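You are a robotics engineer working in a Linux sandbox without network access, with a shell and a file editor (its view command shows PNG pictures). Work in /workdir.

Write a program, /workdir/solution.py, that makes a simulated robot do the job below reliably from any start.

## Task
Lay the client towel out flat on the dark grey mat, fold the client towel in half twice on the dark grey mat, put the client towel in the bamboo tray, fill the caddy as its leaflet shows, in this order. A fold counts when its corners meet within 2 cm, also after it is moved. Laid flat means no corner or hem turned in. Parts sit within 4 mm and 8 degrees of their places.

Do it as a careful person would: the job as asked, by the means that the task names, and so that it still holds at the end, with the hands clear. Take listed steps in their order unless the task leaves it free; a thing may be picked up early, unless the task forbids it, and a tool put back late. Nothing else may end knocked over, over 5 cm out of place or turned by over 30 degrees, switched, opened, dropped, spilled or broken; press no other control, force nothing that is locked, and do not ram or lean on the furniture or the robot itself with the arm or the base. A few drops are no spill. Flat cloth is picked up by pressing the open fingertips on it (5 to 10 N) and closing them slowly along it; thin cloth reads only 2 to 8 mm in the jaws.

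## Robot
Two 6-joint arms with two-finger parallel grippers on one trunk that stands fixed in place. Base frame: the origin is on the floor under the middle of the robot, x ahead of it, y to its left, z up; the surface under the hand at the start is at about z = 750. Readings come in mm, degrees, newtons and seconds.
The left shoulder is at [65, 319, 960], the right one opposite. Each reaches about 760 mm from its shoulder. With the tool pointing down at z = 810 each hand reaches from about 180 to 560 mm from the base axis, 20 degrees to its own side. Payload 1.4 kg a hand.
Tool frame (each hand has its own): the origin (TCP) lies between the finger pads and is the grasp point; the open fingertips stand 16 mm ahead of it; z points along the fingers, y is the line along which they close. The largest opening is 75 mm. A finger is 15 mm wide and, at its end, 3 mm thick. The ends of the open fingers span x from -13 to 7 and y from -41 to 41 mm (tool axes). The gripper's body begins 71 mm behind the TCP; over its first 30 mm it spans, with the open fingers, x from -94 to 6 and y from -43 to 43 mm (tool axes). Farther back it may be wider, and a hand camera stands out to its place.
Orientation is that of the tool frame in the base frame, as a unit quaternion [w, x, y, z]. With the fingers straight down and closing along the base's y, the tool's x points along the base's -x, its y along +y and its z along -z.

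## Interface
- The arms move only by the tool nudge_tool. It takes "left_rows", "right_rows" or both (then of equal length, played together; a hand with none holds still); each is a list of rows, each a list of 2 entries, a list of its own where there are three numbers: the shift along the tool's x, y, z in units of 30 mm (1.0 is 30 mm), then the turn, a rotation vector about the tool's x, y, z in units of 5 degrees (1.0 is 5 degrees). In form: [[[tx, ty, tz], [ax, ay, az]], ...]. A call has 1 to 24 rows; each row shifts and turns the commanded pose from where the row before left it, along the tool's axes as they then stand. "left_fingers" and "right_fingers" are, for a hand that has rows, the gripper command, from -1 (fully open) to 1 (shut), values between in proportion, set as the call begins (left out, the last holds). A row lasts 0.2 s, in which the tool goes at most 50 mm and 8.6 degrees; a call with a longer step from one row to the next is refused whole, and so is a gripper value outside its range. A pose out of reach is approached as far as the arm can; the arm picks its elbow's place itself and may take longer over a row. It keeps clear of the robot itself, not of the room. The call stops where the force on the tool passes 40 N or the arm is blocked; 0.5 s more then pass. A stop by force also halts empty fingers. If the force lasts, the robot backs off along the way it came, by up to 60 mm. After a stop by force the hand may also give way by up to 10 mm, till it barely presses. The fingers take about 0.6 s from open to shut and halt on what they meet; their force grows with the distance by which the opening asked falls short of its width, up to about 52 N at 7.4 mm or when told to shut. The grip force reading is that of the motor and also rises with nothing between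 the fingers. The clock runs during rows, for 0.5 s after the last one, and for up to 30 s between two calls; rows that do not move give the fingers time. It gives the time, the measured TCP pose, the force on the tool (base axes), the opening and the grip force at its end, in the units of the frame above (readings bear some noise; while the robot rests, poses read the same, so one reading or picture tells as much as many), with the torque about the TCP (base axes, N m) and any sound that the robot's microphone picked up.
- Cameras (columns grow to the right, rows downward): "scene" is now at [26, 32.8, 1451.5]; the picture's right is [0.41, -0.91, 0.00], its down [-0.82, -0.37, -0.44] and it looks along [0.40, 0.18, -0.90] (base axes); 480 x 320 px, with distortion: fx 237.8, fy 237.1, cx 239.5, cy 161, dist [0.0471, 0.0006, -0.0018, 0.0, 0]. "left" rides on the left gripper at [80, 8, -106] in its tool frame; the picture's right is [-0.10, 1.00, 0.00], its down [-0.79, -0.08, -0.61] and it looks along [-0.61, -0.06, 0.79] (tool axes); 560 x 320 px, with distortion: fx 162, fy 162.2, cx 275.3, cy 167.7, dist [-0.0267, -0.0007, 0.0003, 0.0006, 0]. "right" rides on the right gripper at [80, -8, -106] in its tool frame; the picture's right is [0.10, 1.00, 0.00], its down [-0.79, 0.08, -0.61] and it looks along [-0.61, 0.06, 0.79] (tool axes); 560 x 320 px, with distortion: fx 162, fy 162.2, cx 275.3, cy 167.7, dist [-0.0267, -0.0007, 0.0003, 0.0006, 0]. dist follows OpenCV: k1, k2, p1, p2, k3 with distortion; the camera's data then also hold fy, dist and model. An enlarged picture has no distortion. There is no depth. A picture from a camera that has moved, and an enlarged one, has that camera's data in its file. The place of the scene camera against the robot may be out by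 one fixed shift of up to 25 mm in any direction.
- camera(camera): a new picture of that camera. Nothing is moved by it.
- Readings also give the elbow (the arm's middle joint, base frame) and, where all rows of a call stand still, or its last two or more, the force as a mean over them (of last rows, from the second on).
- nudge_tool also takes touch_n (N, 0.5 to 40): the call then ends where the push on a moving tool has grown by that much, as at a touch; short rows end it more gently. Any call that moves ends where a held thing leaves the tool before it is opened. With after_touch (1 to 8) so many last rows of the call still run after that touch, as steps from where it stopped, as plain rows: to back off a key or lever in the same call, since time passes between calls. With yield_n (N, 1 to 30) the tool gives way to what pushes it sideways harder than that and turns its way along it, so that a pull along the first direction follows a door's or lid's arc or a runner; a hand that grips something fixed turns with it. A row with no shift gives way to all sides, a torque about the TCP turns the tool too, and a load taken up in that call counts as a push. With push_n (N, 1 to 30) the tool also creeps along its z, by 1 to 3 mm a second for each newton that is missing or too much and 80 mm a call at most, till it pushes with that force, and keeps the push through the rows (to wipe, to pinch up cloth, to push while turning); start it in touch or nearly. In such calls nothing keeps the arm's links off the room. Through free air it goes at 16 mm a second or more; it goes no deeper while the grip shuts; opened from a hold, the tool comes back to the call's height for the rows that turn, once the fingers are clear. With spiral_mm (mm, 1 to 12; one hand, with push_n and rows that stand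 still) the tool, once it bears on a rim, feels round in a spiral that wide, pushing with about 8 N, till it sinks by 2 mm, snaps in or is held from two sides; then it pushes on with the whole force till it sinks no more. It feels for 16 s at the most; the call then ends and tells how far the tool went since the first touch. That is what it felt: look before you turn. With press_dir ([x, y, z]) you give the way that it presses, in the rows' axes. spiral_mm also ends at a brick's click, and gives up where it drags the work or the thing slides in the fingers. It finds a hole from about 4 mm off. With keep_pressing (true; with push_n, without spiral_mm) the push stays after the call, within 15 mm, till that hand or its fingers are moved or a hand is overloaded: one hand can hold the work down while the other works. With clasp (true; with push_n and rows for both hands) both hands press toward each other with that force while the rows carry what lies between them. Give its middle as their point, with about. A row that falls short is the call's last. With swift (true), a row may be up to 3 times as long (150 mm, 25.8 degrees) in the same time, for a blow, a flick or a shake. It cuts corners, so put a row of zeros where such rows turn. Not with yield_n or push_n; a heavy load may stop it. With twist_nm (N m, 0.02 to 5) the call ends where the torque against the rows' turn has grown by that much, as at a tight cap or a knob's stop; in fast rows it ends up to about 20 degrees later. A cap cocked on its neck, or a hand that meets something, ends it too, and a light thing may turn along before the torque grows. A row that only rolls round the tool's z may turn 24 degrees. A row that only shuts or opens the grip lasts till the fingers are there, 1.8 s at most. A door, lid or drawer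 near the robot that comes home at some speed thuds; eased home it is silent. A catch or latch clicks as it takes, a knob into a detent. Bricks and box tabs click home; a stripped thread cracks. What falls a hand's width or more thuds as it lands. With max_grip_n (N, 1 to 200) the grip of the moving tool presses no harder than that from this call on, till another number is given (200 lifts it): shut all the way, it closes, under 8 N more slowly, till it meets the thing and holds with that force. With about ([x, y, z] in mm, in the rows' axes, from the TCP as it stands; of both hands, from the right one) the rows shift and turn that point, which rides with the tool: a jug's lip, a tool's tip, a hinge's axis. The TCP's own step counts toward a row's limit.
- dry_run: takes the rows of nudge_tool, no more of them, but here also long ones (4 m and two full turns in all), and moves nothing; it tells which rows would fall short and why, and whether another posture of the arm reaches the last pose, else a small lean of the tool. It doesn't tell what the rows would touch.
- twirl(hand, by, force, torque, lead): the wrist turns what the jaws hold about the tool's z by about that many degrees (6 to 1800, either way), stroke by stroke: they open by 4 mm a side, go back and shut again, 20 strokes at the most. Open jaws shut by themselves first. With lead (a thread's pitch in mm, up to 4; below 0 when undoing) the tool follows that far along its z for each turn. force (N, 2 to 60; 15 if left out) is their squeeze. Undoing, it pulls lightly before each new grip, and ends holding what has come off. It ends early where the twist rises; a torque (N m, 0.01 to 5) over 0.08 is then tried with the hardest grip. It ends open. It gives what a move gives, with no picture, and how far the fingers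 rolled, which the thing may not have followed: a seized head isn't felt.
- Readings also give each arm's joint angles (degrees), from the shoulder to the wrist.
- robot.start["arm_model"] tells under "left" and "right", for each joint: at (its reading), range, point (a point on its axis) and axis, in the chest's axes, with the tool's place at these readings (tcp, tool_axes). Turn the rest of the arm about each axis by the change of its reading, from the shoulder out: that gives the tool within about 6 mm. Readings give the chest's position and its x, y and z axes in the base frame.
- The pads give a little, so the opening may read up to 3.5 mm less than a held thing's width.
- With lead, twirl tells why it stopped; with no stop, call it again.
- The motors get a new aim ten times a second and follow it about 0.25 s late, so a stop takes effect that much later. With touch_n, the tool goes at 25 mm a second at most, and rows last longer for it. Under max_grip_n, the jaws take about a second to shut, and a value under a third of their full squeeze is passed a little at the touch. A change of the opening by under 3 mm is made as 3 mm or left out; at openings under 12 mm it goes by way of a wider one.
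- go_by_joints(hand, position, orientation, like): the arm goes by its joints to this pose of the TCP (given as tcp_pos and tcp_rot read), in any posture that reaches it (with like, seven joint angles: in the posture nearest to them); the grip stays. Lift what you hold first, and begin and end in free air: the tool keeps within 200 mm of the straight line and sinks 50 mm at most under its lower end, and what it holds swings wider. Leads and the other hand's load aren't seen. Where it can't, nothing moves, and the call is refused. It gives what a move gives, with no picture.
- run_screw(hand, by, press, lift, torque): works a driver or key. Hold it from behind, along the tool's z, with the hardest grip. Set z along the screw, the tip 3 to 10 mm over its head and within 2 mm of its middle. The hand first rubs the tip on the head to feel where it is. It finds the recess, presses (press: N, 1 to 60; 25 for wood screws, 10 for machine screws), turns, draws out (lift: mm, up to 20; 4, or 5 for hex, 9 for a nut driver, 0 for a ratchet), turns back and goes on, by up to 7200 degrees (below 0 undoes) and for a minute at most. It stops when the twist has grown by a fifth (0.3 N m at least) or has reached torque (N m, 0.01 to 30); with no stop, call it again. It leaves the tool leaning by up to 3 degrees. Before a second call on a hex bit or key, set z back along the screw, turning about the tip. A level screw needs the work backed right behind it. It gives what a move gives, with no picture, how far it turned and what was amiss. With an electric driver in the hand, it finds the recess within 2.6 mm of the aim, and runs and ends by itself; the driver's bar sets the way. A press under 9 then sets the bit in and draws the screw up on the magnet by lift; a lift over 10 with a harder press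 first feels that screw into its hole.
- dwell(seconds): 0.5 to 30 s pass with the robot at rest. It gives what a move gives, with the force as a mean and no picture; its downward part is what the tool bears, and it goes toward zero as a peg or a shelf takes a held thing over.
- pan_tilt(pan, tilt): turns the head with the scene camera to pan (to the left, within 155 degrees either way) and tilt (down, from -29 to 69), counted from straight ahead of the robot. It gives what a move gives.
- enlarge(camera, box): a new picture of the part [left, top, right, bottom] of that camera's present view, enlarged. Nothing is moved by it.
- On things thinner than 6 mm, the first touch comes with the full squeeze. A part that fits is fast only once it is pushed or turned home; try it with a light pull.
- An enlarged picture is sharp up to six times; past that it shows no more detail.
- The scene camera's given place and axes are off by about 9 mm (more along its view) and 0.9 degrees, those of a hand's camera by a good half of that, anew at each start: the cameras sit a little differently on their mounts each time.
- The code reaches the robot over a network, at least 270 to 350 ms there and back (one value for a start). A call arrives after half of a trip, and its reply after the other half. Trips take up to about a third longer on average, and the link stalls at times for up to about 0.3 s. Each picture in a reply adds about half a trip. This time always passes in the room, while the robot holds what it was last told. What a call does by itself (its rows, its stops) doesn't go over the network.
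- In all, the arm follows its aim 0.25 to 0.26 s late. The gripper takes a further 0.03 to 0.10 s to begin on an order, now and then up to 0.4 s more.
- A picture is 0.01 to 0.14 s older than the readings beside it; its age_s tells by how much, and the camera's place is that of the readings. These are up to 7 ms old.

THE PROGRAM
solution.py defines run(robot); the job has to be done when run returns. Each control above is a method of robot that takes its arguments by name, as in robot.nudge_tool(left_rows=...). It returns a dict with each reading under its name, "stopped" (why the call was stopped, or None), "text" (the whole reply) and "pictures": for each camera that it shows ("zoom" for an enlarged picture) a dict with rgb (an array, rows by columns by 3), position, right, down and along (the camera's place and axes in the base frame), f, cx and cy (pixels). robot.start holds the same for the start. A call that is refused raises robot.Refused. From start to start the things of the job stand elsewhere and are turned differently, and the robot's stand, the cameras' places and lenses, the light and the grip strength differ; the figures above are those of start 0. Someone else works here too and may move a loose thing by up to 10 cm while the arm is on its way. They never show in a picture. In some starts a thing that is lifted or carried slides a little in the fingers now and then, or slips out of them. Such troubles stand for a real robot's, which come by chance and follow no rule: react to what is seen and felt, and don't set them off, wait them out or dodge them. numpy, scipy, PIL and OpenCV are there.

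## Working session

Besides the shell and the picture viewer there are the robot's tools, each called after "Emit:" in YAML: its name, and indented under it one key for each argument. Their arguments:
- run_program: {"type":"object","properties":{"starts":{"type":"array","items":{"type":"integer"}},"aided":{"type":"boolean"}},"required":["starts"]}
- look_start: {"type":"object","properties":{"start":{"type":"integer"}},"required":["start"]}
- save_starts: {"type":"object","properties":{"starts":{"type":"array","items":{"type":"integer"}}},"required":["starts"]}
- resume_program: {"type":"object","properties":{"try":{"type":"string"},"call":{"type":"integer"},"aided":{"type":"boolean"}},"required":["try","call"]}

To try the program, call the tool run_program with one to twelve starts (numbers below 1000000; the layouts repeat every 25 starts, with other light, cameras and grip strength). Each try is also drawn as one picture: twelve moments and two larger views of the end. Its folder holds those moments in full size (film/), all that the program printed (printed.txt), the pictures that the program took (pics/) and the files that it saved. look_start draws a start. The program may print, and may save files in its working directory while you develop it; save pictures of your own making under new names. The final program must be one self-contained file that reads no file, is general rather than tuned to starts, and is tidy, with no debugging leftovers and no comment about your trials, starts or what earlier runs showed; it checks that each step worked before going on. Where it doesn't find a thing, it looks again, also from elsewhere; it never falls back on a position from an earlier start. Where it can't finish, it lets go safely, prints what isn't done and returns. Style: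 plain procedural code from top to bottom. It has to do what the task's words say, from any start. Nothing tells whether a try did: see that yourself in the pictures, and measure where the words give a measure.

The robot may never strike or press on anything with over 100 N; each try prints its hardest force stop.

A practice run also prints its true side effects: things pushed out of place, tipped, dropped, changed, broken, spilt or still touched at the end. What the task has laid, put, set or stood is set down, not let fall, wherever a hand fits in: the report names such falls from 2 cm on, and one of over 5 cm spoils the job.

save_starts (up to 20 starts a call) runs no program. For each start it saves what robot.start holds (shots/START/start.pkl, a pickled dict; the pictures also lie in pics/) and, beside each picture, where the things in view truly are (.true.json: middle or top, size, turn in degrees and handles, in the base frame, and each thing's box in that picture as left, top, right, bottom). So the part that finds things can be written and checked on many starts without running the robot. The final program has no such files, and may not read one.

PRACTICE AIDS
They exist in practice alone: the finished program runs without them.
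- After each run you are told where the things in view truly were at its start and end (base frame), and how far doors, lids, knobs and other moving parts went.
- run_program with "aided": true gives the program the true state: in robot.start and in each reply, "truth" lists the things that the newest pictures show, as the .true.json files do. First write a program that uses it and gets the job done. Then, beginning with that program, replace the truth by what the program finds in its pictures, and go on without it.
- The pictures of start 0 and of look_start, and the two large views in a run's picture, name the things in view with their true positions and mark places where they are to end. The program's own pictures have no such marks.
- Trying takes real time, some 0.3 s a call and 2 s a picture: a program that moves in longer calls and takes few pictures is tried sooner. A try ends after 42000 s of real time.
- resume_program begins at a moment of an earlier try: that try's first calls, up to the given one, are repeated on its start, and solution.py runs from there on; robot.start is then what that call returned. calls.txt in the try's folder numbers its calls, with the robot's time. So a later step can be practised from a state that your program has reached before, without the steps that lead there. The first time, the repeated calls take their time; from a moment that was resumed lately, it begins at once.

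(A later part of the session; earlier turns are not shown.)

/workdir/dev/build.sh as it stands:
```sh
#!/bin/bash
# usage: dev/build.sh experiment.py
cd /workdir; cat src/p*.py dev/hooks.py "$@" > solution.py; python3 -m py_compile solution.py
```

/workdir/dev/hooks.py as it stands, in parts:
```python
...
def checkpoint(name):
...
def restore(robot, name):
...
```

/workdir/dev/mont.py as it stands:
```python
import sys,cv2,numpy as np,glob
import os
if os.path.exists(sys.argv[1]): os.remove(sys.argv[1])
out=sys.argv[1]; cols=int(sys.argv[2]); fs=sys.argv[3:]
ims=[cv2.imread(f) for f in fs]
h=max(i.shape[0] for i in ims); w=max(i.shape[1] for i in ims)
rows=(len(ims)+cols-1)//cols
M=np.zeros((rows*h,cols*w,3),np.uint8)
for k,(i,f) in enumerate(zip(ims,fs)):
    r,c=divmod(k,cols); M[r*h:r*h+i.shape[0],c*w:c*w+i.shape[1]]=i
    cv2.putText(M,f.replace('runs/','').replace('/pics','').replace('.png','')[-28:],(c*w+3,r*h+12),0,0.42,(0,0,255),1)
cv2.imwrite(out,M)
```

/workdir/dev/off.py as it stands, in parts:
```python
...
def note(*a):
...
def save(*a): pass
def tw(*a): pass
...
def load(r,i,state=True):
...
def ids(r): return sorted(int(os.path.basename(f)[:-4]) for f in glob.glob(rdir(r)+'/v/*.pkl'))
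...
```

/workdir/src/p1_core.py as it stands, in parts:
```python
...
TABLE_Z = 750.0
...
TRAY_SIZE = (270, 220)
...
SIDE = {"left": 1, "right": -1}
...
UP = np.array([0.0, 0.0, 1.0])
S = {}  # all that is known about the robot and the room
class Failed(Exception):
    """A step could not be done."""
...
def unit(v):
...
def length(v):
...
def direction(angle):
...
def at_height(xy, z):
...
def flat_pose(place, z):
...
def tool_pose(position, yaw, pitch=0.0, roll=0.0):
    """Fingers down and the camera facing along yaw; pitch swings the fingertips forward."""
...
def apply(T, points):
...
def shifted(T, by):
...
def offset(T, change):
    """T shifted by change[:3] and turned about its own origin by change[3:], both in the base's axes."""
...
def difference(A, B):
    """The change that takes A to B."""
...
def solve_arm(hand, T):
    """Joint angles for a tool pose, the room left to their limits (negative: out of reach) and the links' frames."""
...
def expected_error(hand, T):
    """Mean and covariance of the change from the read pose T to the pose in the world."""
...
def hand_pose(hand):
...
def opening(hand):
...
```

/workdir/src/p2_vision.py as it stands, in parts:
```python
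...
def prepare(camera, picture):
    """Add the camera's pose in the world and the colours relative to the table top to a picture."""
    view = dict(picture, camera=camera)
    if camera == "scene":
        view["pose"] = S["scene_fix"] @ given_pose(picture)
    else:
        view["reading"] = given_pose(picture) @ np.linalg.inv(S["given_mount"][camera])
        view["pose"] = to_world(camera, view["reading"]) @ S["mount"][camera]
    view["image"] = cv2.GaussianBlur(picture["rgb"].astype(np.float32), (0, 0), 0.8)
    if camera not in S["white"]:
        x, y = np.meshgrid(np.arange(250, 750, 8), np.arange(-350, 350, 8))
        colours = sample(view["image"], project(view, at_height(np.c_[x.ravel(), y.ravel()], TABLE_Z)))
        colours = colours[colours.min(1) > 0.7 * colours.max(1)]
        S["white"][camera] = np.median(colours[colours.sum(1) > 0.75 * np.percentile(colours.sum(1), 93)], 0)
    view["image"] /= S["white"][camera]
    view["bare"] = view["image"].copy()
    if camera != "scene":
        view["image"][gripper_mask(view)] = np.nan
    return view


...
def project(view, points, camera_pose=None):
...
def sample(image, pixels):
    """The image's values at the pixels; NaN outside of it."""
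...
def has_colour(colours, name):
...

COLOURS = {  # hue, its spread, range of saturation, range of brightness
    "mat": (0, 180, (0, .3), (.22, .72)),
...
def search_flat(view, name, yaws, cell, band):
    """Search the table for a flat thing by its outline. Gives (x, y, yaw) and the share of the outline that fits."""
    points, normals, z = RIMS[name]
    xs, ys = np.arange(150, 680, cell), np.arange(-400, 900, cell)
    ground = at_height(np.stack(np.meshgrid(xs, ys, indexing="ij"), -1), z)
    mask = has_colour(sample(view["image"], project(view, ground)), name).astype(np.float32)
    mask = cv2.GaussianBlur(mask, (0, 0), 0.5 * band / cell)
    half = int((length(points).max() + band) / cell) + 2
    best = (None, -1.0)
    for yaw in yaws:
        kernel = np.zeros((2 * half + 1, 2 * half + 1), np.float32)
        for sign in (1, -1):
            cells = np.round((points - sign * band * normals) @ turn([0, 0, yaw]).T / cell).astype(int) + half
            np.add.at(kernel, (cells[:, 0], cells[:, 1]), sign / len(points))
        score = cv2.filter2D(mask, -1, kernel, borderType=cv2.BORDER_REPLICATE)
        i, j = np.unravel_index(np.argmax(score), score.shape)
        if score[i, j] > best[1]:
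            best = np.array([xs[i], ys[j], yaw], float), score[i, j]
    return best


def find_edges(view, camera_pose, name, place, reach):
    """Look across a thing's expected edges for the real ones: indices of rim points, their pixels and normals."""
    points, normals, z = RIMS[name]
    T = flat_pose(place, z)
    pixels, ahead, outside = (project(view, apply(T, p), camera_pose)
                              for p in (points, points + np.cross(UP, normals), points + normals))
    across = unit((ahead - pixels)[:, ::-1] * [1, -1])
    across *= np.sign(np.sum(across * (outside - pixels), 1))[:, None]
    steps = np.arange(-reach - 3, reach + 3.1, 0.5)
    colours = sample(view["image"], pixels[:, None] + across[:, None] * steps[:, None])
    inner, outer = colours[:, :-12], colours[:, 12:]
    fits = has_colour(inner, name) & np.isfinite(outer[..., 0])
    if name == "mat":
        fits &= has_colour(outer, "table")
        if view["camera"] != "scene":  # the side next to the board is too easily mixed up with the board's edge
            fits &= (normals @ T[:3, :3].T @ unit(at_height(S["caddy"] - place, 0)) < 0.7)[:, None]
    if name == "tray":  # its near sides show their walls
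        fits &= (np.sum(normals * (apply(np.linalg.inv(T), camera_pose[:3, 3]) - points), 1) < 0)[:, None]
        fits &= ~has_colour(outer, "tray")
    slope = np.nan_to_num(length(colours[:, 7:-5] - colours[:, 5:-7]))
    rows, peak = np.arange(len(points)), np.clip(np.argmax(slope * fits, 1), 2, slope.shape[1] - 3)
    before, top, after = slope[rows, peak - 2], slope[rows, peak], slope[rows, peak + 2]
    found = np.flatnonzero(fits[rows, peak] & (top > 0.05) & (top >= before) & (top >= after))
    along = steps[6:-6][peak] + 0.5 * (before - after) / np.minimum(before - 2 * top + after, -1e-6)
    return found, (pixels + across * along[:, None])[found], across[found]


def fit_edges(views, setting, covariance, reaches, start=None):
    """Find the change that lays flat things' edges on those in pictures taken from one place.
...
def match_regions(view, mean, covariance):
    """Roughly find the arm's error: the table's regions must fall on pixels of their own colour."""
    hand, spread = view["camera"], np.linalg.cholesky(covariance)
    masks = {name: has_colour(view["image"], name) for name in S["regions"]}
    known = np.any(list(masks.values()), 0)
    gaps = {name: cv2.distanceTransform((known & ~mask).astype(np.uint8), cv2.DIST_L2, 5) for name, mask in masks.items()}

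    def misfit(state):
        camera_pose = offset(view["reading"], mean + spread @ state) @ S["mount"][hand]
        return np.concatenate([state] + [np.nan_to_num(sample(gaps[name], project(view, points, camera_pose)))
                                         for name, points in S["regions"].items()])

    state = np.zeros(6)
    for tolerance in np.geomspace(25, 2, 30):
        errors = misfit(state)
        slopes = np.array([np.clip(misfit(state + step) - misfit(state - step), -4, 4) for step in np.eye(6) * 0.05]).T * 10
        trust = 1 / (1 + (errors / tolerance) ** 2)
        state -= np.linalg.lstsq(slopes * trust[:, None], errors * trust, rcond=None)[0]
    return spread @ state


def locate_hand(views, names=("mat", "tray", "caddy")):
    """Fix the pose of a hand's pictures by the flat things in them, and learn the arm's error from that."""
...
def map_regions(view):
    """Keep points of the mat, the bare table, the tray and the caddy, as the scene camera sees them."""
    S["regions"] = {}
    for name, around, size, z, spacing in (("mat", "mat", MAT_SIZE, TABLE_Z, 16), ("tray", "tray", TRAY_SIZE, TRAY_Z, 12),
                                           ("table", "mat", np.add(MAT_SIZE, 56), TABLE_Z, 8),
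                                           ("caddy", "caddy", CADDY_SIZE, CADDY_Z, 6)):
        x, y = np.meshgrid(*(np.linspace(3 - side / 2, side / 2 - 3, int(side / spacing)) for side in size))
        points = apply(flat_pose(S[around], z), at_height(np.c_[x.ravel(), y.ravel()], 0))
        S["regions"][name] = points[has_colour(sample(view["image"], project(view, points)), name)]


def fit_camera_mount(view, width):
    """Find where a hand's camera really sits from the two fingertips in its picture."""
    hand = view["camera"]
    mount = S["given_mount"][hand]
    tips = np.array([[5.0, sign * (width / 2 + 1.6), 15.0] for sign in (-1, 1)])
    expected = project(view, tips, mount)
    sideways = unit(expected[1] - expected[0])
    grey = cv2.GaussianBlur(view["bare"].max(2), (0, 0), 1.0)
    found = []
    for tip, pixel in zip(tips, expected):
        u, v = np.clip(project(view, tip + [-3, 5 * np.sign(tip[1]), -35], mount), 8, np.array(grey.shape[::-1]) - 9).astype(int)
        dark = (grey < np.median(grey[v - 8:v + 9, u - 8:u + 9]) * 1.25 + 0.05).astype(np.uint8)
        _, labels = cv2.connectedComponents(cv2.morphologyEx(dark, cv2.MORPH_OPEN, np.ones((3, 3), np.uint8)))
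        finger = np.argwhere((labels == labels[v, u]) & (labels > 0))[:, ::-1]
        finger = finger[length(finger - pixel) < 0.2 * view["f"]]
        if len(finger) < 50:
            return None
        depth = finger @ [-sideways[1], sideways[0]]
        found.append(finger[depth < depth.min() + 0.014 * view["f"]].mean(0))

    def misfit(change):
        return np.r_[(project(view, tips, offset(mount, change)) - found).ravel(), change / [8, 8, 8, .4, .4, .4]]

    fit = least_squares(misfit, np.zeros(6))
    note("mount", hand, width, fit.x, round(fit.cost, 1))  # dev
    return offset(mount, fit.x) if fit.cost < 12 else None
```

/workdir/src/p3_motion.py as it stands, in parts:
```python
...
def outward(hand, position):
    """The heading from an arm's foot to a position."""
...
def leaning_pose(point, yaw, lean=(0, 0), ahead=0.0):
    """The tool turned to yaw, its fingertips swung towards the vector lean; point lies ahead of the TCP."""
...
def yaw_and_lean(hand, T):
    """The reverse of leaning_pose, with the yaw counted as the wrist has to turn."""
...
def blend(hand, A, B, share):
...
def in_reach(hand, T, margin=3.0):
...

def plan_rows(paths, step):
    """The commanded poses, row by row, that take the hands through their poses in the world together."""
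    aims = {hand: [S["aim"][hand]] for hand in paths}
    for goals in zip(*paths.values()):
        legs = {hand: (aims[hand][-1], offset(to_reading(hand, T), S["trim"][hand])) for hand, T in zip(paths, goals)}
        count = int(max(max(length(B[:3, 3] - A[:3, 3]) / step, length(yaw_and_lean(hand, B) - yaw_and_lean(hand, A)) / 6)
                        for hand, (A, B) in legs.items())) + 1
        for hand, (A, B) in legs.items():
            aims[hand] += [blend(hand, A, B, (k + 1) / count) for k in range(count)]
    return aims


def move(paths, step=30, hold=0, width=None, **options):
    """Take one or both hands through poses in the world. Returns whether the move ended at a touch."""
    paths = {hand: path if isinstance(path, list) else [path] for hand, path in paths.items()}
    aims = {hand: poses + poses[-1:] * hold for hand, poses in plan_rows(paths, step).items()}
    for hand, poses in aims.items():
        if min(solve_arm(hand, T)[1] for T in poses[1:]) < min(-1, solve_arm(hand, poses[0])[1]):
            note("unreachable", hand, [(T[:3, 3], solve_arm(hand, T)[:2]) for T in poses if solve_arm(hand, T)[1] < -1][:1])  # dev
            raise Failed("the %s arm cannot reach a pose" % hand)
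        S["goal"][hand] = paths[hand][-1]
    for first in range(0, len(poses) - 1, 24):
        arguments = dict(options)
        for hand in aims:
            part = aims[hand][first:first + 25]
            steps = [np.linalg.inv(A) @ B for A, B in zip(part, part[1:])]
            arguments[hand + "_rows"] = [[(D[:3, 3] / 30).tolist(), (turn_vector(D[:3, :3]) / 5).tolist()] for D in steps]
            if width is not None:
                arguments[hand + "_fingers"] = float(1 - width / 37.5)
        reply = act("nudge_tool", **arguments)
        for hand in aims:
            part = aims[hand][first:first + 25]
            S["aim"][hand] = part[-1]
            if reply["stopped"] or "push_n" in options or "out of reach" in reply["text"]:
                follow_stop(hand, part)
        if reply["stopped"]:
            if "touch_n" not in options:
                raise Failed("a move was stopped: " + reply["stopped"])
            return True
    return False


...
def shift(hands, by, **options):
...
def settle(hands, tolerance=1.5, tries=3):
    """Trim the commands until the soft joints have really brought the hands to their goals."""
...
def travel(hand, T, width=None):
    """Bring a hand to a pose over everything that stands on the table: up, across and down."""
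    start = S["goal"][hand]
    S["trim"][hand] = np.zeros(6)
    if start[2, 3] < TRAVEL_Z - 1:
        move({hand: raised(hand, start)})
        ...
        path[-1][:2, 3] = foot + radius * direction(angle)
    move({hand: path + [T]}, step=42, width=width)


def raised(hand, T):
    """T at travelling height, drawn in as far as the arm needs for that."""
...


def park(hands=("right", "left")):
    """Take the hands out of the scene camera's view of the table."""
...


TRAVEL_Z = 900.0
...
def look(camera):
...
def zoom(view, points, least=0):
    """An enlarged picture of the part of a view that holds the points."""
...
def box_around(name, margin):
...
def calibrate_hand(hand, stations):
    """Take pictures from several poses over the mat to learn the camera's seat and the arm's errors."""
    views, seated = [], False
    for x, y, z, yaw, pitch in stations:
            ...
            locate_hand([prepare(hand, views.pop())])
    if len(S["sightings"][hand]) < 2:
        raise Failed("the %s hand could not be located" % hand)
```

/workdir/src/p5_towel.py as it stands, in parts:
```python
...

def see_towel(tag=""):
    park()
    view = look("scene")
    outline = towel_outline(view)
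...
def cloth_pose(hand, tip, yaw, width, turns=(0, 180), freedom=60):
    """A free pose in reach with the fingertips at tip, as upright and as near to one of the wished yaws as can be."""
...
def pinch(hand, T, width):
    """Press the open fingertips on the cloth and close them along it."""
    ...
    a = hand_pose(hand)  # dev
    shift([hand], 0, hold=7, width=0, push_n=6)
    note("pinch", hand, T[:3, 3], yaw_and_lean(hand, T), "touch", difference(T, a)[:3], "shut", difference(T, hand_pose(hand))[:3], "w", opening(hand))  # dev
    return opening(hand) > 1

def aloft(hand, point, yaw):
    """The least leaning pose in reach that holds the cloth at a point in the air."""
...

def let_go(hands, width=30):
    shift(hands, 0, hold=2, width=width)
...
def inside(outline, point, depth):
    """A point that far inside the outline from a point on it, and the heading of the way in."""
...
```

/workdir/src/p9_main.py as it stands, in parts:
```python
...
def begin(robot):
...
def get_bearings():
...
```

View /workdir/my/a.png

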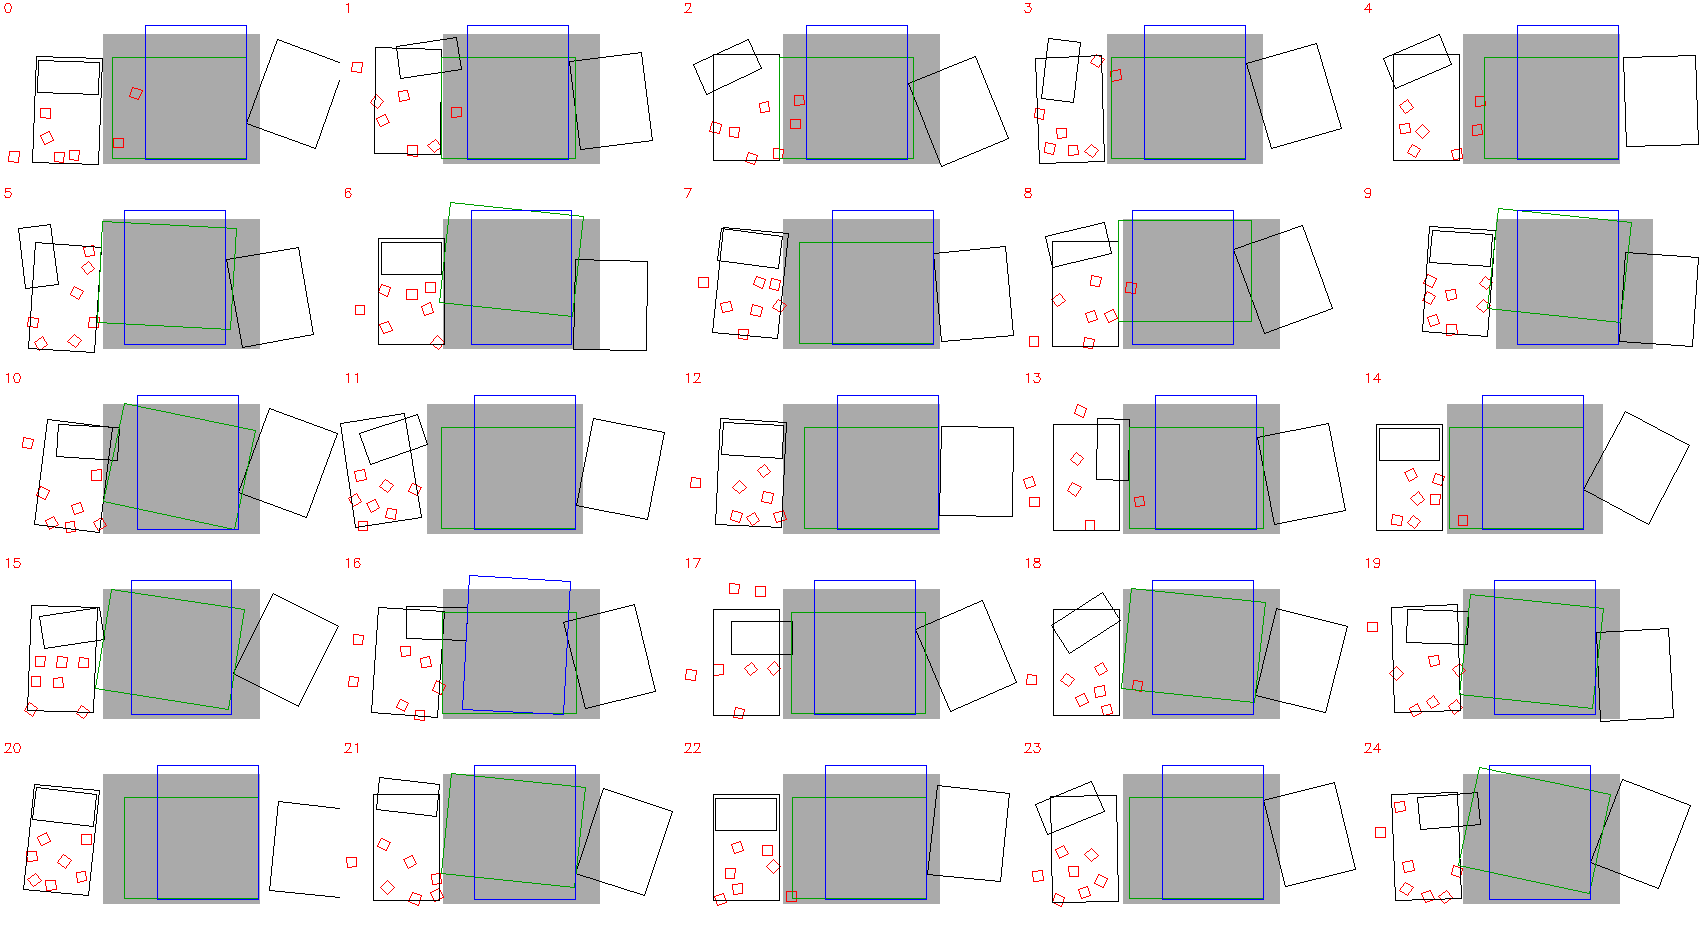

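```bash
cd /workdir && python3 - <<'E'
import re
p='src/p2_vision.py'; s=open(p).read()
s=s.replace('''        S["white"][camera] = np.median(colours[colours.sum(1) > 0.75 * np.percentile(colours.sum(1), 93)], 0)
''','''        level = colours.sum(1) / np.percentile(colours.sum(1), 93)
        S["white"][camera] = np.median(colours[level > 0.75], 0)
        if S["white"][camera].max() > 240:  # overexposed: go by the mat
            S["white"][camera] = np.median(colours[(level > 0.35) & (level < 0.75)], 0) / [.505, .53, .568]
''')
s=s.replace('''COLOURS = {  # hue''','''def shows(view, colours, name):
    """Like has_colour, but allows for the caddy's top being burnt out in a bright picture."""
    burnt = (name == "caddy") & (np.nan_to_num(colours[..., 0]) * S["white"][view["camera"]][0] > 247)
    return has_colour(colours, name) | burnt


COLOURS = {  # hue''')
s=s.replace('mask = has_colour(sample(view["image"], project(view, ground)), name).astype(np.float32)','mask = shows(view, sample(view["image"], project(view, ground)), name).astype(np.float32)')
s=s.replace('fits = has_colour(inner, name) &','fits = shows(view, inner, name) &')
s=s.replace('masks = {name: has_colour(view["image"], name) for','masks = {name: shows(view, view["image"], name) for')
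s=s.replace('points[has_colour(sample(view["image"], project(view, points)), name)]','points[shows(view, sample(view["image"], project(view, points)), name)]')
s=s.replace('''        u, v = np.clip(project(view, tip + [-3, 5 * np.sign(tip[1]), -35], mount), 8, np.array(grey.shape[::-1]) - 9).astype(int)
        dark = (grey < np.median(grey[v - 8:v + 9, u - 8:u + 9]) * 1.25 + 0.05).astype(np.uint8)
''','''        seeds = project(view, [tip + [-3, y + 5 * np.sign(tip[1]), -35] for y in range(-15, 16, 3)], mount)
        seeds = np.clip(seeds, 8, np.array(grey.shape[::-1]) - 9).astype(int)
        shade, u, v = min((grey[v - 8:v + 9, u - 8:u + 9].mean(), u, v) for u, v in seeds)
        dark = (grey < 0.5 * shade + 0.24).astype(np.uint8)
''')
open(p,'w').write(s)
p='src/p3_motion.py'; s=open(p).read()
a=s.index('def raised('); b=s.index('def park(')
s=s[:a]+'''def eased(hand, T):
    """T, leaning outward about the fingertips as far as the arm needs to reach it."""
    yaw, *lean = yaw_and_lean(hand, T)
    tip = apply(T, [0, 0, 16])
    out = outward(hand, tip)
    for extra in range(0, 85, 4):
        T = leaning_pose(tip, np.clip(yaw, out - 112 + extra / 2, out + 112 - extra / 2), lean + extra * direction(out), 16)
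        if in_reach(hand, T):
            return T
    raise Failed("the %s arm cannot reach that far" % hand)


def raised(hand, T):
    return eased(hand, shifted(T, UP * max(0, TRAVEL_Z - T[2, 3])))


'''+s[b:]
s=s.replace('''    move({hand: path + [T]}, step=42, width=width)''','''    move({hand: [eased(hand, P) for P in path + [T]]}, step=42, width=width)''')
a=s.index('    views, seated = [], False'); b=s.index('    if len(S["sightings"][hand]) < 2')
s=s[:a]+'''    views, mounts = [], []
    for x, y, z, yaw, pitch in stations:
        travel(hand, tool_pose([x, y, z], yaw, pitch), width=75)
        shift([hand], 0, hold=1)
        views.append(look(hand))
        mounts.append(fit_camera_mount(zoom(views[-1], hand_pose(hand)[:3, 3], least=170), opening(hand)))
    changes = [difference(S["given_mount"][hand], mount) for mount in mounts if mount is not None]
    if changes:
        S["mount"][hand] = offset(S["given_mount"][hand], np.median(changes, 0))
        for view in views:
            locate_hand([prepare(hand, view)])
'''+s[b:]
open(p,'w').write(s)
p='src/p5_towel.py'; s=open(p).read()
a=s.index('def aloft('); b=s.index('def let_go(')
s=s[:a]+'''def aloft(hand, xy, height, yaw, lean=(0, 0)):
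    """A pose in reach with the fingertips at a height over the table."""
    return eased(hand, leaning_pose(at_height(xy, TABLE_Z + height), yaw, lean, 16))


'''+s[b:]
s=s.replace('''def see_towel(tag=""):
    park()
''','''def see_towel(tag=""):
''')
s+='''

def slide_tray(place):
    """Take the tray by its right rim and slide it to a place."""
    def grip(at, z):
        return leaning_pose(apply(flat_pose(at, z), [0, 3 - TRAY_SIZE[1] / 2, 0]), at[2], ahead=16)

    travel("right", shifted(grip(S["tray"], TABLE_Z), 110 * UP), width=75)
    shift(["right"], 0, hold=1)
    locate_hand([look("right")])
    move({"right": grip(S["tray"], TABLE_Z + 30)}, width=32, hold=1)
    settle(["right"], 2)
    move({"right": grip(S["tray"], TABLE_Z - 6)}, step=4, touch_n=6)
    z = apply(hand_pose("right"), [0, 0, 16])[2] + 3
    move({"right": grip(S["tray"], z)}, width=0, hold=4)
    note("tray", z, opening("right"))  # dev
    move({"right": grip(place, z)}, step=10, hold=1)
    settle(["right"], 3)
    let_go(["right"])
    S["tray"] = np.array(place)
'''
open(p,'w').write(s)
E
cat > dev/t5.py <<'E'
exec(open('/workdir/dev/off.py').read())
r=sys.argv[1]; I=ids(r); v=load(r,12)
for h in SIDE:
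    V=[load(r,i,False) for i in I if i<42]; V=[v for v in V if v['camera']==h]
    M=[fit_camera_mount(v,75) for v in V if v.get('dist') is None]
    S['mount'][h]=offset(S['given_mount'][h],np.median([difference(S['given_mount'][h],m) for m in M if m is not None],0))
    for v in V:
        if v.get('dist') is not None: locate_hand([prepare(h,v)])
E
sed -i 's/^r=sys.argv\[1\]; I=ids(r); v=load(r,12)/&; del S["white"]["left"]/' dev/t5.py; python3 dev/t5.py 10_9 | cut -c1-190
cat > dev/x2.py <<'E'

def clear_tray():
    S['tray_home'] = S['tray'].copy()
    over = box_around('tray', 0)[:, 1].max() - (S['mat'][1] - 235 - 15)
    if over > 0:
        slide_tray(S['tray'] - [0, over, 0]); park()
        v = look('scene'); want = S['tray']; S['tray'], sc = search_flat(v, 'tray', range(-90, 90, 3), 3, 6)
        z = zoom(v, box_around('tray', 25)); t0 = S['tray']
        S['tray'] = t0 + fit_edges([z], lambda c: (z['pose'], {'tray': t0 + c}), np.diag([10, 10, 3]) ** 2, (12, 9, 6, 4, 3))[0]
        note('tray', want, S['tray']); map_regions(v)

def unfold():
    y0 = S['mat'][1] - 235
    o = see_towel('heap')
    tip = o[np.argmax(o @ unit([1, .3]))]
    p, into = inside(o, tip, 15)
    T = cloth_pose('left', at_height(p, TABLE_Z), into + 180, 45)
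    if not pinch('left', T, 45): raise Failed('missed')
    yaw = yaw_and_lean('left', T)[0]; mid = o.mean(0)
    C = np.array([320, y0 + 80]); w = direction(60)
    move({'left': [shifted(T, 60 * UP), aloft('left', mid + [60, 0], 300, yaw), aloft('left', mid + [60, 0], 520, 0)]}, step=25)
    move({'left': aloft('left', C - 70 * w, 520, 30)}, step=15, hold=5)
    look('scene'); tw('hung')
    move({'left': [aloft('left', C - 70 * w, 480, 30), aloft('left', C + 150 * w, 300, 60), aloft('left', C + 300 * w, 240, 60)]}, step=20, hold=2)
    o = see_towel('tail')
    c = o[np.argmin(o @ w)]; p, into = inside(o, c, 18)
    T = cloth_pose('right', at_height(p, TABLE_Z), into, 40)
    if not pinch('right', T, 40): raise Failed('missed')
    checkpoint('b')
    yr = y0 - 60; span = 455
    move({'right': shifted(T, 60 * UP)}, step=20)
    move({'right': [aloft('right', p, 200, into), aloft('right', [420, yr + 40], 300, 80), aloft('right', [540, yr], 300, 90)],
          'left': [aloft('left', C + 330 * w, 280, 60), aloft('left', [480, yr + span], 300, 80), aloft('left', [540, yr + span], 300, 90)]}, step=18, hold=5)
    v = look('scene'); tw('diag'); save('diag', zoom(v, [[540, yr - 30, 1050], [540, yr + span + 30, 1050], [540, yr + 200, 750]])); note('F', S['reply']['left_ft_force'], S['reply']['right_ft_force'])
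    move({h: [aloft(h, [x, yr + span * (h == 'left')], z, 90) for x, z in ((540, 230), (420, 130), (300, 60), (250, 50))] for h in SIDE}, step=18)
    let_go(['left']); park(['left'])
    o = see_towel('ears'); checkpoint('c')
    c = apply(hand_pose('right'), [0, 0, 16])[:2]
    e = o[np.argmax(o @ direction(20))]; p, into = inside(o, e, 18); note('ear', e, length(e - c))
    T = cloth_pose('left', at_height(p, TABLE_Z), into + 180, 40)
    if not pinch('left', T, 40): raise Failed('missed')
    span = 365 if length(e - c) > 330 else 268; yr = y0 + 25
    move({'left': shifted(T, 60 * UP)}, step=20)
    move({'right': [aloft('right', c, 200, 70), aloft('right', [380, yr], 420, 70), aloft('right', [560, yr], 380, 70)],
          'left': [aloft('left', p, 200, into + 180), aloft('left', [420, yr + span - 10], 420, 80), aloft('left', [560, yr + span], 380, 100)]}, step=18, hold=5)
    v = look('scene'); tw('sheet'); save('sheet', zoom(v, [[540, yr - 30, 1150], [540, yr + span + 30, 1150], [540, yr + 200, 750]])); note('F', S['reply']['left_ft_force'], S['reply']['right_ft_force'])
    move({h: [aloft(h, [x, yr + span * (h == 'left')], z, 90 + 10 * SIDE[h], (0, 20 * (h == 'left'))) for x, z in ((560, 290), (430, 165), (300, 45), (250, 15), (240, 8))] for h in SIDE}, step=18)
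    let_go(list(SIDE)); park()
    o = see_towel('flat'); checkpoint('d')

def run(robot):
    begin(robot)
    try:
        get_bearings(); clear_tray(); checkpoint('a'); unfold()
    except Exception:
        note(traceback.format_exc()[-400:])
E
cat > dev/lg.sh <<'E'
#!/bin/bash
# usage: lg.sh RUN [grep-pattern to keep]
cd /workdir; for d in $(ls -d runs/$(printf %03d $1)_* | sort -V); do echo == $d; grep -v "locate \|mount \|survey \| scene \|s area\|^    \|^$" $d/log.txt | grep -- "${2:-.}" | cut -c1-${3:-220}; done
E
chmod +x dev/lg.sh; dev/build.sh dev/x2.py
```

```text
mount left 75 [ 0.2 -8.3  6.1 -0.1  0.   0.3] 1.2
mount left 75 [-0.1 -8.4  6.8 -0.2  0.   0.4] 2.1
mount left 75 [ 0.1 -8.4  6.6 -0.1  0.   0.3] 1.2
mount left 75 [ 0.5 -8.3  5.8 -0.   0.   0.1] 0.9
mount left 75 [ 4.2 -5.5 -4.1 -1.4  0.   2.3] 33.8
locate left [0. 0. 0. 0. 0. 0.] [13.2  2.4  0.7 -0.3 -2.4  2.4] [ 8.7  0.6 -0.5 -0.2 -3.3  2.3] {'mat': 80, 'tray': 43, 'caddy': 97} 1
locate left [ 2.4 10.2  1.3  2.1 -2.6  2.2] [10.3 -1.7 -3.1 -0.7  0.1  0.7] [10.2 -2.2  0.6 -0.7  0.3  0.4] {'mat': 48, 'tray': 0, 'caddy': 117} 3
locate left [10.2  0.9  5.4 -0.8 -3.1  2.5] [0. 0. 0. 0. 0. 0.] [-0.5 -1.6 -1.7 -0.3  0.6 -0.1] {'mat': 76, 'tray': 19, 'caddy': 121} 2
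locate left [ 7.6  1.2  1.7 -0.4 -2.8  2.3] [0. 0. 0. 0. 0. 0.] [ 1.5 -0.8  1.1  0.4  0.1  0.3] {'mat': 99, 'tray': 37, 'caddy': 1} 2
locate left [10.1 -1.3  1.5 -0.6 -2.8  2.4] [0. 0. 0. 0. 0. 0.] [3.  2.7 1.4 0.1 0.1 0.2] {'mat': 83, 'tray': 43, 'caddy': 15} 3
mount right 75 [-23.4  -3.   25.4  -4.3  -0.    8.3] 356.5
numpy/_core/fromnumeric.py:3860: RuntimeWarning: Mean of empty slice.
  return _methods._mean(a, axis=axis, dtype=dtype,
numpy/_core/_methods.py:144: RuntimeWarning: invalid value encountered in scalar divide
  ret = ret.dtype.type(ret / rcount)
Traceback (most recent call last):
  File "/workdir/dev/t5.py", line 6, in <module>
    S['mount'][h]=offset(S['given_mount'][h],np.median([difference(S['given_mount'][h],m) for m in M if m is not None],0))
                  ~~~~~~^^^^^^^^^^^^^^^^^^^^^^^^^^^^^^^^^^^^^^^^^^^^^^^^^^^^^^^^^^^^^^^^^^^^^^^^^^^^^^^^^^^^^^^^^^^^^^^^^^
  File "/workdir/src/p1_core.py", line 97, in offset
    return pose(T[:3, 3] + change[:3], turn(change[3:6]) @ T[:3, :3])
                           ~~~~~~^^^^
IndexError: invalid index to scalar variable.
```

Emit:
run_program:
  starts: [7,9,15,19]
  aided: true

```text
start 7: the program ran to its end; ended at 124 s after 72 calls; force stops 0; side effects: client towel is still touched; picture: runs/011_start7/film.png
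truly, at the start (base frame, mm): client towel middle [303.0, 175.0, 779.0], its own corners [[186.0, 153.0, 753.0], [329.0, 190.0, 753.0], [443.0, 201.0, 753.0], [196.0, 166.0, 789.0]], 19% lying open; dark grey mat top [380.0, 250.0, 750.0], turned -90.0 degrees; bamboo tray top [349.0, -90.0, 754.0], turned -85.0 degrees; manicure caddy middle [488.0, 588.0, 770.0], turned -97.0 degrees; base coat bottle middle [385.0, 559.0, 797.0], turned 157.0 degrees; cherry polish bottle middle [313.0, 498.0, 797.0], turned 143.0 degrees; top coat bottle middle [311.0, 659.0, 797.0], turned -167.0 degrees; nail prep bottle middle [299.0, 568.0, 797.0], turned 167.0 degrees; small oil bottle middle [228.0, 609.0, 797.0], turned -3.0 degrees; hand cream tube middle [379.0, 512.0, 800.0], turned 168.0 degrees; nail dusting brush middle [385.0, 728.0, 765.0], turned -1.0 degrees; bamboo tray middle [349.0, -90.0, 760.0], turned -85.0 degrees; caddy board middle [383.0, 586.0, 754.0], turned -96.0 degrees
truly, at the end (base frame, mm): client towel middle [377.0, 175.0, 1018.0], its own corners [[335.0, 131.0, 780.0], [452.0, 141.0, 1022.0], [386.0, 180.0, 1287.0], [465.0, 150.0, 903.0]], 11% lying open; dark grey mat top [380.0, 250.0, 750.0], turned -90.0 degrees; bamboo tray top [349.0, -121.0, 754.0], turned -85.0 degrees; manicure caddy middle [488.0, 588.0, 770.0], turned -97.0 degrees; base coat bottle middle [385.0, 559.0, 797.0], turned 157.0 degrees; cherry polish bottle middle [313.0, 498.0, 797.0], turned 143.0 degrees; top coat bottle middle [311.0, 659.0, 797.0], turned -167.0 degrees; nail prep bottle middle [299.0, 568.0, 797.0], turned 167.0 degrees; hand cream tube middle [379.0, 512.0, 800.0], turned 168.0 degrees; nail dusting brush middle [385.0, 728.0, 765.0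], turned -1.0 degrees; bamboo tray middle [349.0, -121.0, 760.0], turned -85.0 degrees

start 9: the program ran to its end; ended at 199 s after 108 calls; force stops 0; side effects: towel tray was pushed out of place; client towel is still touched; picture: runs/011_start9/film.png
truly, at the start (base frame, mm): client towel middle [300.0, 162.0, 778.0], its own corners [[223.0, 94.0, 753.0], [318.0, 191.0, 753.0], [424.0, 236.0, 753.0], [208.0, 112.0, 773.0]], 18% lying open; dark grey mat top [380.0, 150.0, 750.0], turned -90.0 degrees; bamboo tray top [333.0, -106.0, 754.0], turned -94.0 degrees; manicure caddy middle [488.0, 493.0, 770.0], turned -94.0 degrees; base coat bottle middle [348.0, 523.0, 797.0], turned 9.0 degrees; cherry polish bottle middle [383.0, 418.0, 797.0], turned -44.0 degrees; top coat bottle middle [337.0, 591.0, 797.0], turned 151.0 degrees; nail prep bottle middle [389.0, 588.0, 797.0], turned 160.0 degrees; small oil bottle middle [270.0, 578.0, 797.0], turned 111.0 degrees; hand cream tube middle [313.0, 426.0, 800.0], turned 48.0 degrees; nail dusting brush middle [241.0, 522.0, 796.0], turned 92.0 degrees; bamboo tray middle [333.0, -106.0, 760.0], turned -94.0 degrees; caddy board middle [388.0, 501.0, 754.0], turned -94.0 degrees
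truly, at the end (base frame, mm): client towel middle [305.0, 78.0, 759.0], its own corners [[241.0, -155.0, 813.0], [444.0, 158.0, 753.0], [241.0, 325.0, 765.0], [455.0, 3.0, 753.0]], 56% lying open; dark grey mat top [380.0, 150.0, 750.0], turned -90.0 degrees; bamboo tray top [338.0, -219.0, 754.0], turned -96.0 degrees; manicure caddy middle [488.0, 493.0, 770.0], turned -94.0 degrees; base coat bottle middle [348.0, 523.0, 797.0], turned 9.0 degrees; cherry polish bottle middle [383.0, 418.0, 797.0], turned -44.0 degrees; top coat bottle middle [337.0, 591.0, 797.0], turned 151.0 degrees; nail prep bottle middle [389.0, 588.0, 797.0], turned 160.0 degrees; small oil bottle middle [270.0, 578.0, 797.0], turned 111.0 degrees; hand cream tube middle [313.0, 426.0, 800.0], turned 48.0 degrees; nail dusting brush middle [241.0, 522.0, 796.0], turned 92.0 degrees; bamboo tray middle [338.0, -219.0, 760.0], turned -96.0 degrees; caddy board middle [388.0, 501.0, 754.0], turned -94.0 degrees

start 15: the program ran to its end; ended at 122 s after 70 calls; force stops 0; side effects: towel tray was pushed out of place; client towel is still touched; picture: runs/011_start15/film.png
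truly, at the start (base frame, mm): client towel middle [313.0, 223.0, 778.0], its own corners [[240.0, 147.0, 753.0], [326.0, 251.0, 753.0], [430.0, 317.0, 753.0], [229.0, 158.0, 783.0]], 19% lying open; dark grey mat top [380.0, 250.0, 750.0], turned -90.0 degrees; bamboo tray top [392.0, -67.0, 754.0], turned -117.0 degrees; manicure caddy middle [459.0, 583.0, 770.0], turned -81.0 degrees; base coat bottle middle [212.0, 706.0, 797.0], turned -126.0 degrees; cherry polish bottle middle [353.0, 546.0, 797.0], turned -92.0 degrees; top coat bottle middle [297.0, 691.0, 797.0], turned 91.0 degrees; nail prep bottle middle [357.0, 678.0, 797.0], turned -92.0 degrees; small oil bottle middle [204.0, 549.0, 797.0], turned 54.0 degrees; hand cream tube middle [293.0, 624.0, 800.0], turned -178.0 degrees; nail dusting brush middle [355.0, 612.0, 796.0], turned -92.0 degrees; bamboo tray middle [392.0, -67.0, 760.0], turned -117.0 degrees; caddy board middle [365.0, 611.0, 754.0], turned -92.0 degrees
truly, at the end (base frame, mm): client towel middle [373.0, 231.0, 1007.0], its own corners [[316.0, 207.0, 771.0], [425.0, 306.0, 999.0], [380.0, 240.0, 1278.0], [435.0, 310.0, 913.0]], 12% lying open; dark grey mat top [380.0, 250.0, 750.0], turned -90.0 degrees; bamboo tray top [396.0, -155.0, 754.0], turned -118.0 degrees; manicure caddy middle [459.0, 583.0, 770.0], turned -81.0 degrees; base coat bottle middle [212.0, 706.0, 797.0], turned -126.0 degrees; cherry polish bottle middle [353.0, 546.0, 797.0], turned -92.0 degrees; top coat bottle middle [297.0, 691.0, 797.0], turned 91.0 degrees; nail prep bottle middle [357.0, 678.0, 797.0], turned -92.0 degrees; small oil bottle middle [204.0, 549.0, 797.0], turned 54.0 degrees; hand cream tube middle [293.0, 624.0, 800.0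], turned -178.0 degrees; nail dusting brush middle [355.0, 612.0, 796.0], turned -92.0 degrees; bamboo tray middle [396.0, -155.0, 760.0], turned -118.0 degrees

start 19: the program ran to its end; ended at 188 s after 107 calls; force stops 0; side effects: towel tray was pushed out of place; client towel is still touched; picture: runs/011_start19/film.png
truly, at the start (base frame, mm): client towel middle [301.0, 191.0, 779.0], its own corners [[218.0, 129.0, 753.0], [320.0, 218.0, 753.0], [421.0, 263.0, 753.0], [203.0, 151.0, 786.0]], 18% lying open; dark grey mat top [380.0, 250.0, 750.0], turned -90.0 degrees; bamboo tray top [317.0, -33.0, 754.0], turned -87.0 degrees; manicure caddy middle [462.0, 565.0, 770.0], turned -92.0 degrees; base coat bottle middle [234.0, 579.0, 797.0], turned 126.0 degrees; cherry polish bottle middle [332.0, 500.0, 797.0], turned 130.0 degrees; top coat bottle middle [462.0, 762.0, 764.0], turned -179.0 degrees; nail prep bottle middle [321.0, 690.0, 797.0], turned 47.0 degrees; small oil bottle middle [210.0, 632.0, 797.0], turned -153.0 degrees; hand cream tube middle [360.0, 575.0, 800.0], turned 8.0 degrees; nail dusting brush middle [219.0, 511.0, 796.0], turned -141.0 degrees; bamboo tray middle [317.0, -33.0, 760.0], turned -87.0 degrees; caddy board middle [366.0, 600.0, 754.0], turned -88.0 degrees
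truly, at the end (base frame, mm): client towel middle [318.0, 184.0, 761.0], its own corners [[255.0, -55.0, 800.0], [447.0, 231.0, 753.0], [271.0, 437.0, 767.0], [474.0, 105.0, 753.0]], 55% lying open; dark grey mat top [380.0, 250.0, 750.0], turned -90.0 degrees; bamboo tray top [315.0, -113.0, 754.0], turned -88.0 degrees; manicure caddy middle [462.0, 565.0, 770.0], turned -92.0 degrees; base coat bottle middle [234.0, 579.0, 797.0], turned 126.0 degrees; cherry polish bottle middle [332.0, 500.0, 797.0], turned 130.0 degrees; top coat bottle middle [462.0, 762.0, 764.0], turned -179.0 degrees; nail prep bottle middle [321.0, 690.0, 797.0], turned 47.0 degrees; small oil bottle middle [210.0, 632.0, 797.0], turned -153.0 degrees; hand cream tube middle [360.0, 575.0, 800.0], turned 8.0 degrees; nail dusting brush middle [219.0, 511.0, 796.0], turned -141.0 degrees; bamboo tray middle [315.0, -113.0, 760.0], turned -88.0 degrees; caddy board middle [366.0, 600.0, 754.0], turned -88.0 degrees
```

```bash
cd /workdir && dev/lg.sh 11 | grep -v "heap\|CHECK"; python3 dev/mont.py my/a.png 5 $(ls runs/011_*/s_*.png | grep -v heap); python3 -c "
import cv2; m=cv2.imread('my/a.png'); cv2.imwrite('my/a.png',cv2.resize(m,None,fx=.75,fy=.75,interpolation=cv2.INTER_AREA))"
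```

```text
== runs/011_start7
50|81s tray 757.24 3.8
59|92s tray [ 340.4 -140.9    6.2] [ 341.1 -137.7    5.7]
71|118s pinch left [415.1 184.6 766. ] [5.5 0.  0. ] touch [ 0.6 -0.3  5. ] shut [ 0.4 -2.4  3.7] w 4.5
72|124s unreachable left [(array([ 352.3,  152.9, 1286.6]), (array([18.2,  8.2, 28.3, 89. , 80.7, 29.6]), -1.0095461933998848))]
72|124s d()
  File "solution.py", line 922, in unfold
  File "solution.py", line 560, in move
<run_path>.Failed: the left arm cannot reach a pose
== runs/011_start9
49|79s tray 756.82 3.8
57|90s tray [ 347.1 -217.9   -4.3] [ 352.5 -217.2   -5.8]
69|114s pinch left [422.4 235.8 766. ] [12.5  0.   0. ] touch [-0.   0.5  5.4] shut [ 0.4 -5.   4.1] w 3.8
72|125s TOWEL hung [[277, -159, 784], [347, -86, 1014], [310, -57, 1270], [332, -126, 892]] open 0.11 top 1271.0 sides [101.  47.  72.  64.]
76|132s TOWEL tail [[292, -74, 753], [498, 205, 753], [482, 266, 1003], [440, 65, 753]] open 0.28 top 1005.0 sides [347.  63. 205. 203.]
85|150s pinch right [296.9 -57.  766. ] [70.9  0.   0. ] touch [-0.3  1.2  3.9] shut [-1.8  1.6  2.7] w 4.2
90|160s TOWEL diag [[530, -151, 1063], [553, 165, 833], [536, 327, 1060], [548, 10, 839]] open 0.25 top 1063.0 sides [317. 163. 317. 162.]
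91|160s F [-5.5, -0.9, -3.3] [-7.5, -2.6, -5.2]
99|176s TOWEL ears [[253, -155, 813], [449, 163, 753], [247, 327, 761], [469, 6, 753]] open 0.56 top 813.0 sides [374. 260. 390. 269.]
100|178s ear [450. 165.] 366.68
107|197s pinch left [433.  159.2 766. ] [18.7  0.   0. ] touch [ 0.7 -0.4  6.4] shut [-0.5 -1.1  5.2] w 1.4
108|199s STOP stopped in row 3 (left hand): the held thing left the tool; the commanded pose is now the measured one
108|199s          ~~~~~~^^
  File "solution.py", line 943, in unfold
  File "solution.py", line 578, in move
<run_path>.Failed: a move was stopped: stopped in row 3 (left hand): the held thing left the tool; the commanded pose is now the measured one
== runs/011_start15
49|83s tray 756.98 3.8
57|94s tray [ 381.9 -186.7  -28.1] [ 384.2 -183.3  -28.6]
68|115s pinch left [415.9 278.9 766. ] [42.1  0.   0. ] touch [0.2 0.6 5.5] shut [-0.9  0.7  5. ] w 4.3
70|122s unreachable left [(array([ 329.9,  166.6, 1302.2]), (array([17.4,  3.2, 30.2, 89.1, 81.5, 29.6]), -1.0587257694293015))]
70|122s d()
  File "solution.py", line 922, in unfold
  File "solution.py", line 560, in move
<run_path>.Failed: the left arm cannot reach a pose
== runs/011_start19
50|80s tray 758.45 3.6
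59|92s tray [ 313.5 -145.     3.9] [ 313.8 -142.6    3.5]
69|110s pinch left [399.9 231.6 766. ] [29.5  0.   0. ] touch [0.3 0.8 2.2] shut [ 0.8 -0.2  1.5] w 3.5
72|120s TOWEL hung [[241, -58, 821], [277, 84, 1032], [301, 21, 1269], [252, -46, 934]] open 0.11 top 1278.0 sides [147.  68.  83.  16.]
76|127s TOWEL tail [[314, 17, 754], [451, 317, 753], [484, 343, 997], [461, 153, 753]] open 0.27 top 1013.0 sides [331.  41. 192. 200.]
85|145s pinch right [324.7  31.1 766. ] [57.3  0.   0. ] touch [-0.8 -1.3  1. ] shut [-1.3 -0.6 -0.4] w 4.2
90|155s TOWEL diag [[532, -86, 1040], [522, 216, 850], [536, 403, 1055], [538, 95, 836]] open 0.19 top 1073.0 sides [302. 188. 308. 181.]
91|155s F [-6.4, -1.5, -4.7] [2.0, 0.2, 2.1]
99|170s TOWEL ears [[252, -84, 800], [435, 209, 755], [250, 408, 768], [469, 81, 753]] open 0.55 top 819.0 sides [346. 272. 394. 272.]
100|173s ear [437. 212.] 337.99
107|188s pinch left [419.3 208.8 766. ] [10.4  0.   0. ] touch [-1.1 -0.8  5.9] shut [-1.1 -0.   5.4] w 0.0
107|188s Traceback (most recent call last):
  File "solution.py", line 954, in run
  File "solution.py", line 941, in unfold
<run_path>.Failed: missed
```

View /workdir/my/a.png

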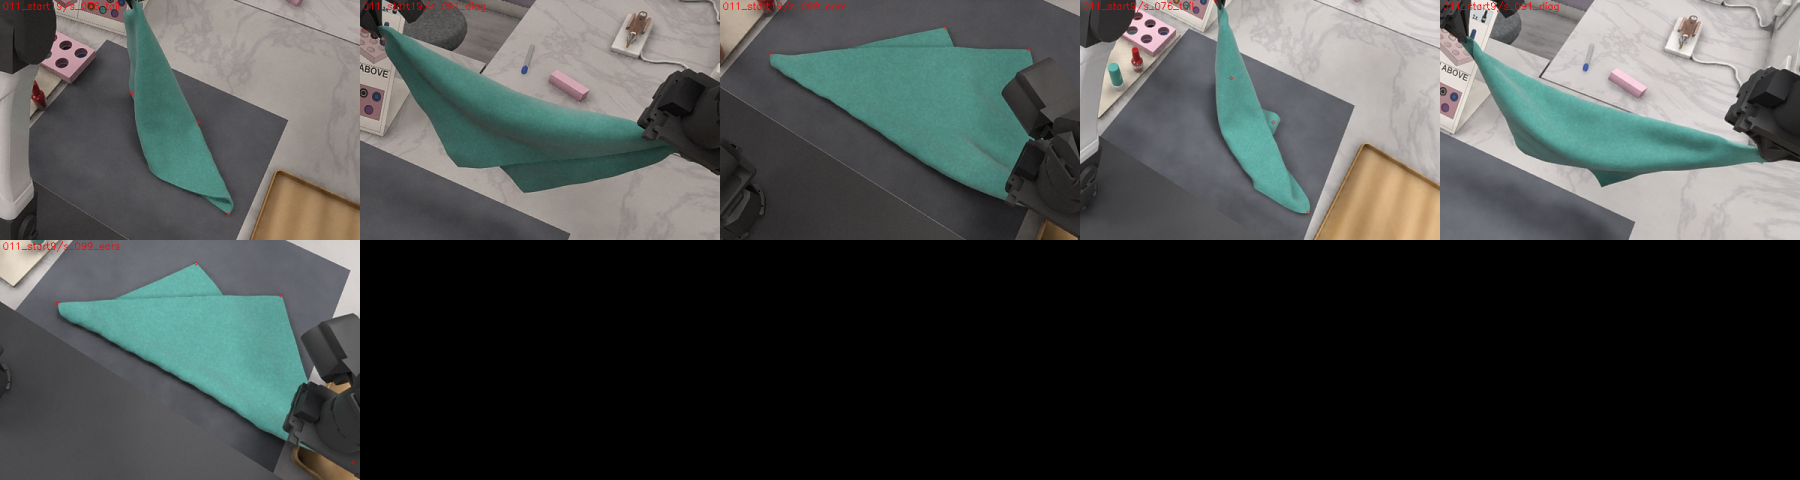

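```bash
cd /workdir && python3 - <<'E'
p='src/p3_motion.py'; s=open(p).read()
s=s.replace('''            aims[hand] += [blend(hand, A, B, (k + 1) / count) for k in range(count)]
''','''            aims[hand] += [lean_until(hand, blend(hand, A, B, (k + 1) / count), lambda T: solve_arm(hand, T)[1] > -0.5)
                           for k in range(count)]
''')
a=s.index('    for hand, poses in aims.items():\n        if min(solve_arm'); b=s.index('        arguments = dict(options)')
s=s[:a]+'''    S["goal"].update({hand: path[-1] for hand, path in paths.items()})
    for first in range(0, min(map(len, aims.values())) - 1, 24):
'''+s[b:]
a=s.index('def eased('); b=s.index('def raised(')
s=s[:a]+s[b:]
s=s.replace('''def plan_rows(''','''def lean_until(hand, T, good):
    """T, leaning outward about the fingertips as far as it takes to become good."""
    yaw, *lean = yaw_and_lean(hand, T)
    tip = apply(T, [0, 0, 16])
    out = outward(hand, tip)
    for extra in range(85):
        T = leaning_pose(tip, np.clip(yaw, out - 125 + extra, out + 125 - extra), lean + extra * direction(out), 16)
        if good(T):
            return T
    raise Failed("the %s arm cannot reach that far" % hand)


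def eased(hand, T):
    error = expected_error(hand, T)[0]
    return lean_until(hand, T, lambda P: solve_arm(hand, offset(P, -error))[1] > 3)


def plan_rows(''')
s=s.replace('yaw_and_lean(hand, A)) / 6)','yaw_and_lean(hand, A)) / 5.5)')
open(p,'w').write(s)
p='src/p5_towel.py'; s=open(p).read()
s=s.replace('''    shift([hand], 0, hold=7, width=0, push_n=6)
''','''    shift([hand], 0, hold=3, push_n=7, keep_pressing=True)
    b = hand_pose(hand)  # dev
    shift([hand], 0, hold=7, width=0, push_n=7, max_grip_n=50)
    note("pressed", difference(T, b)[:3], S["reply"][hand + "_ft_force"]); save("pinch", zoom(look(hand), hand_pose(hand)[:3, 3], 200))  # dev
''')
open(p,'w').write(s)
s=open('dev/x2.py').read()
a=s.index("    c = apply(hand_pose('right'), [0, 0, 16])[:2]")
s=s[:a]+"    ear()\n\ndef ear():\n    y0 = S['mat'][1] - 235; o = see_towel('ears')\n"+s[a:].replace('inside(o, e, 18)','inside(o, e, 22)').replace("into + 180, 40)\n    if not pinch('left', T, 40)","into + 180, 34)\n    if not pinch('left', T, 34)")
open('dev/x2.py','w').write(s)
E
cat > dev/r.py <<'E'

def run(robot):
    restore(robot, 'c')
    try: ear()
    except Exception: note(traceback.format_exc()[-400:])
E
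dev/build.sh dev/x2.py dev/r.py
```

```text
(no output)
```

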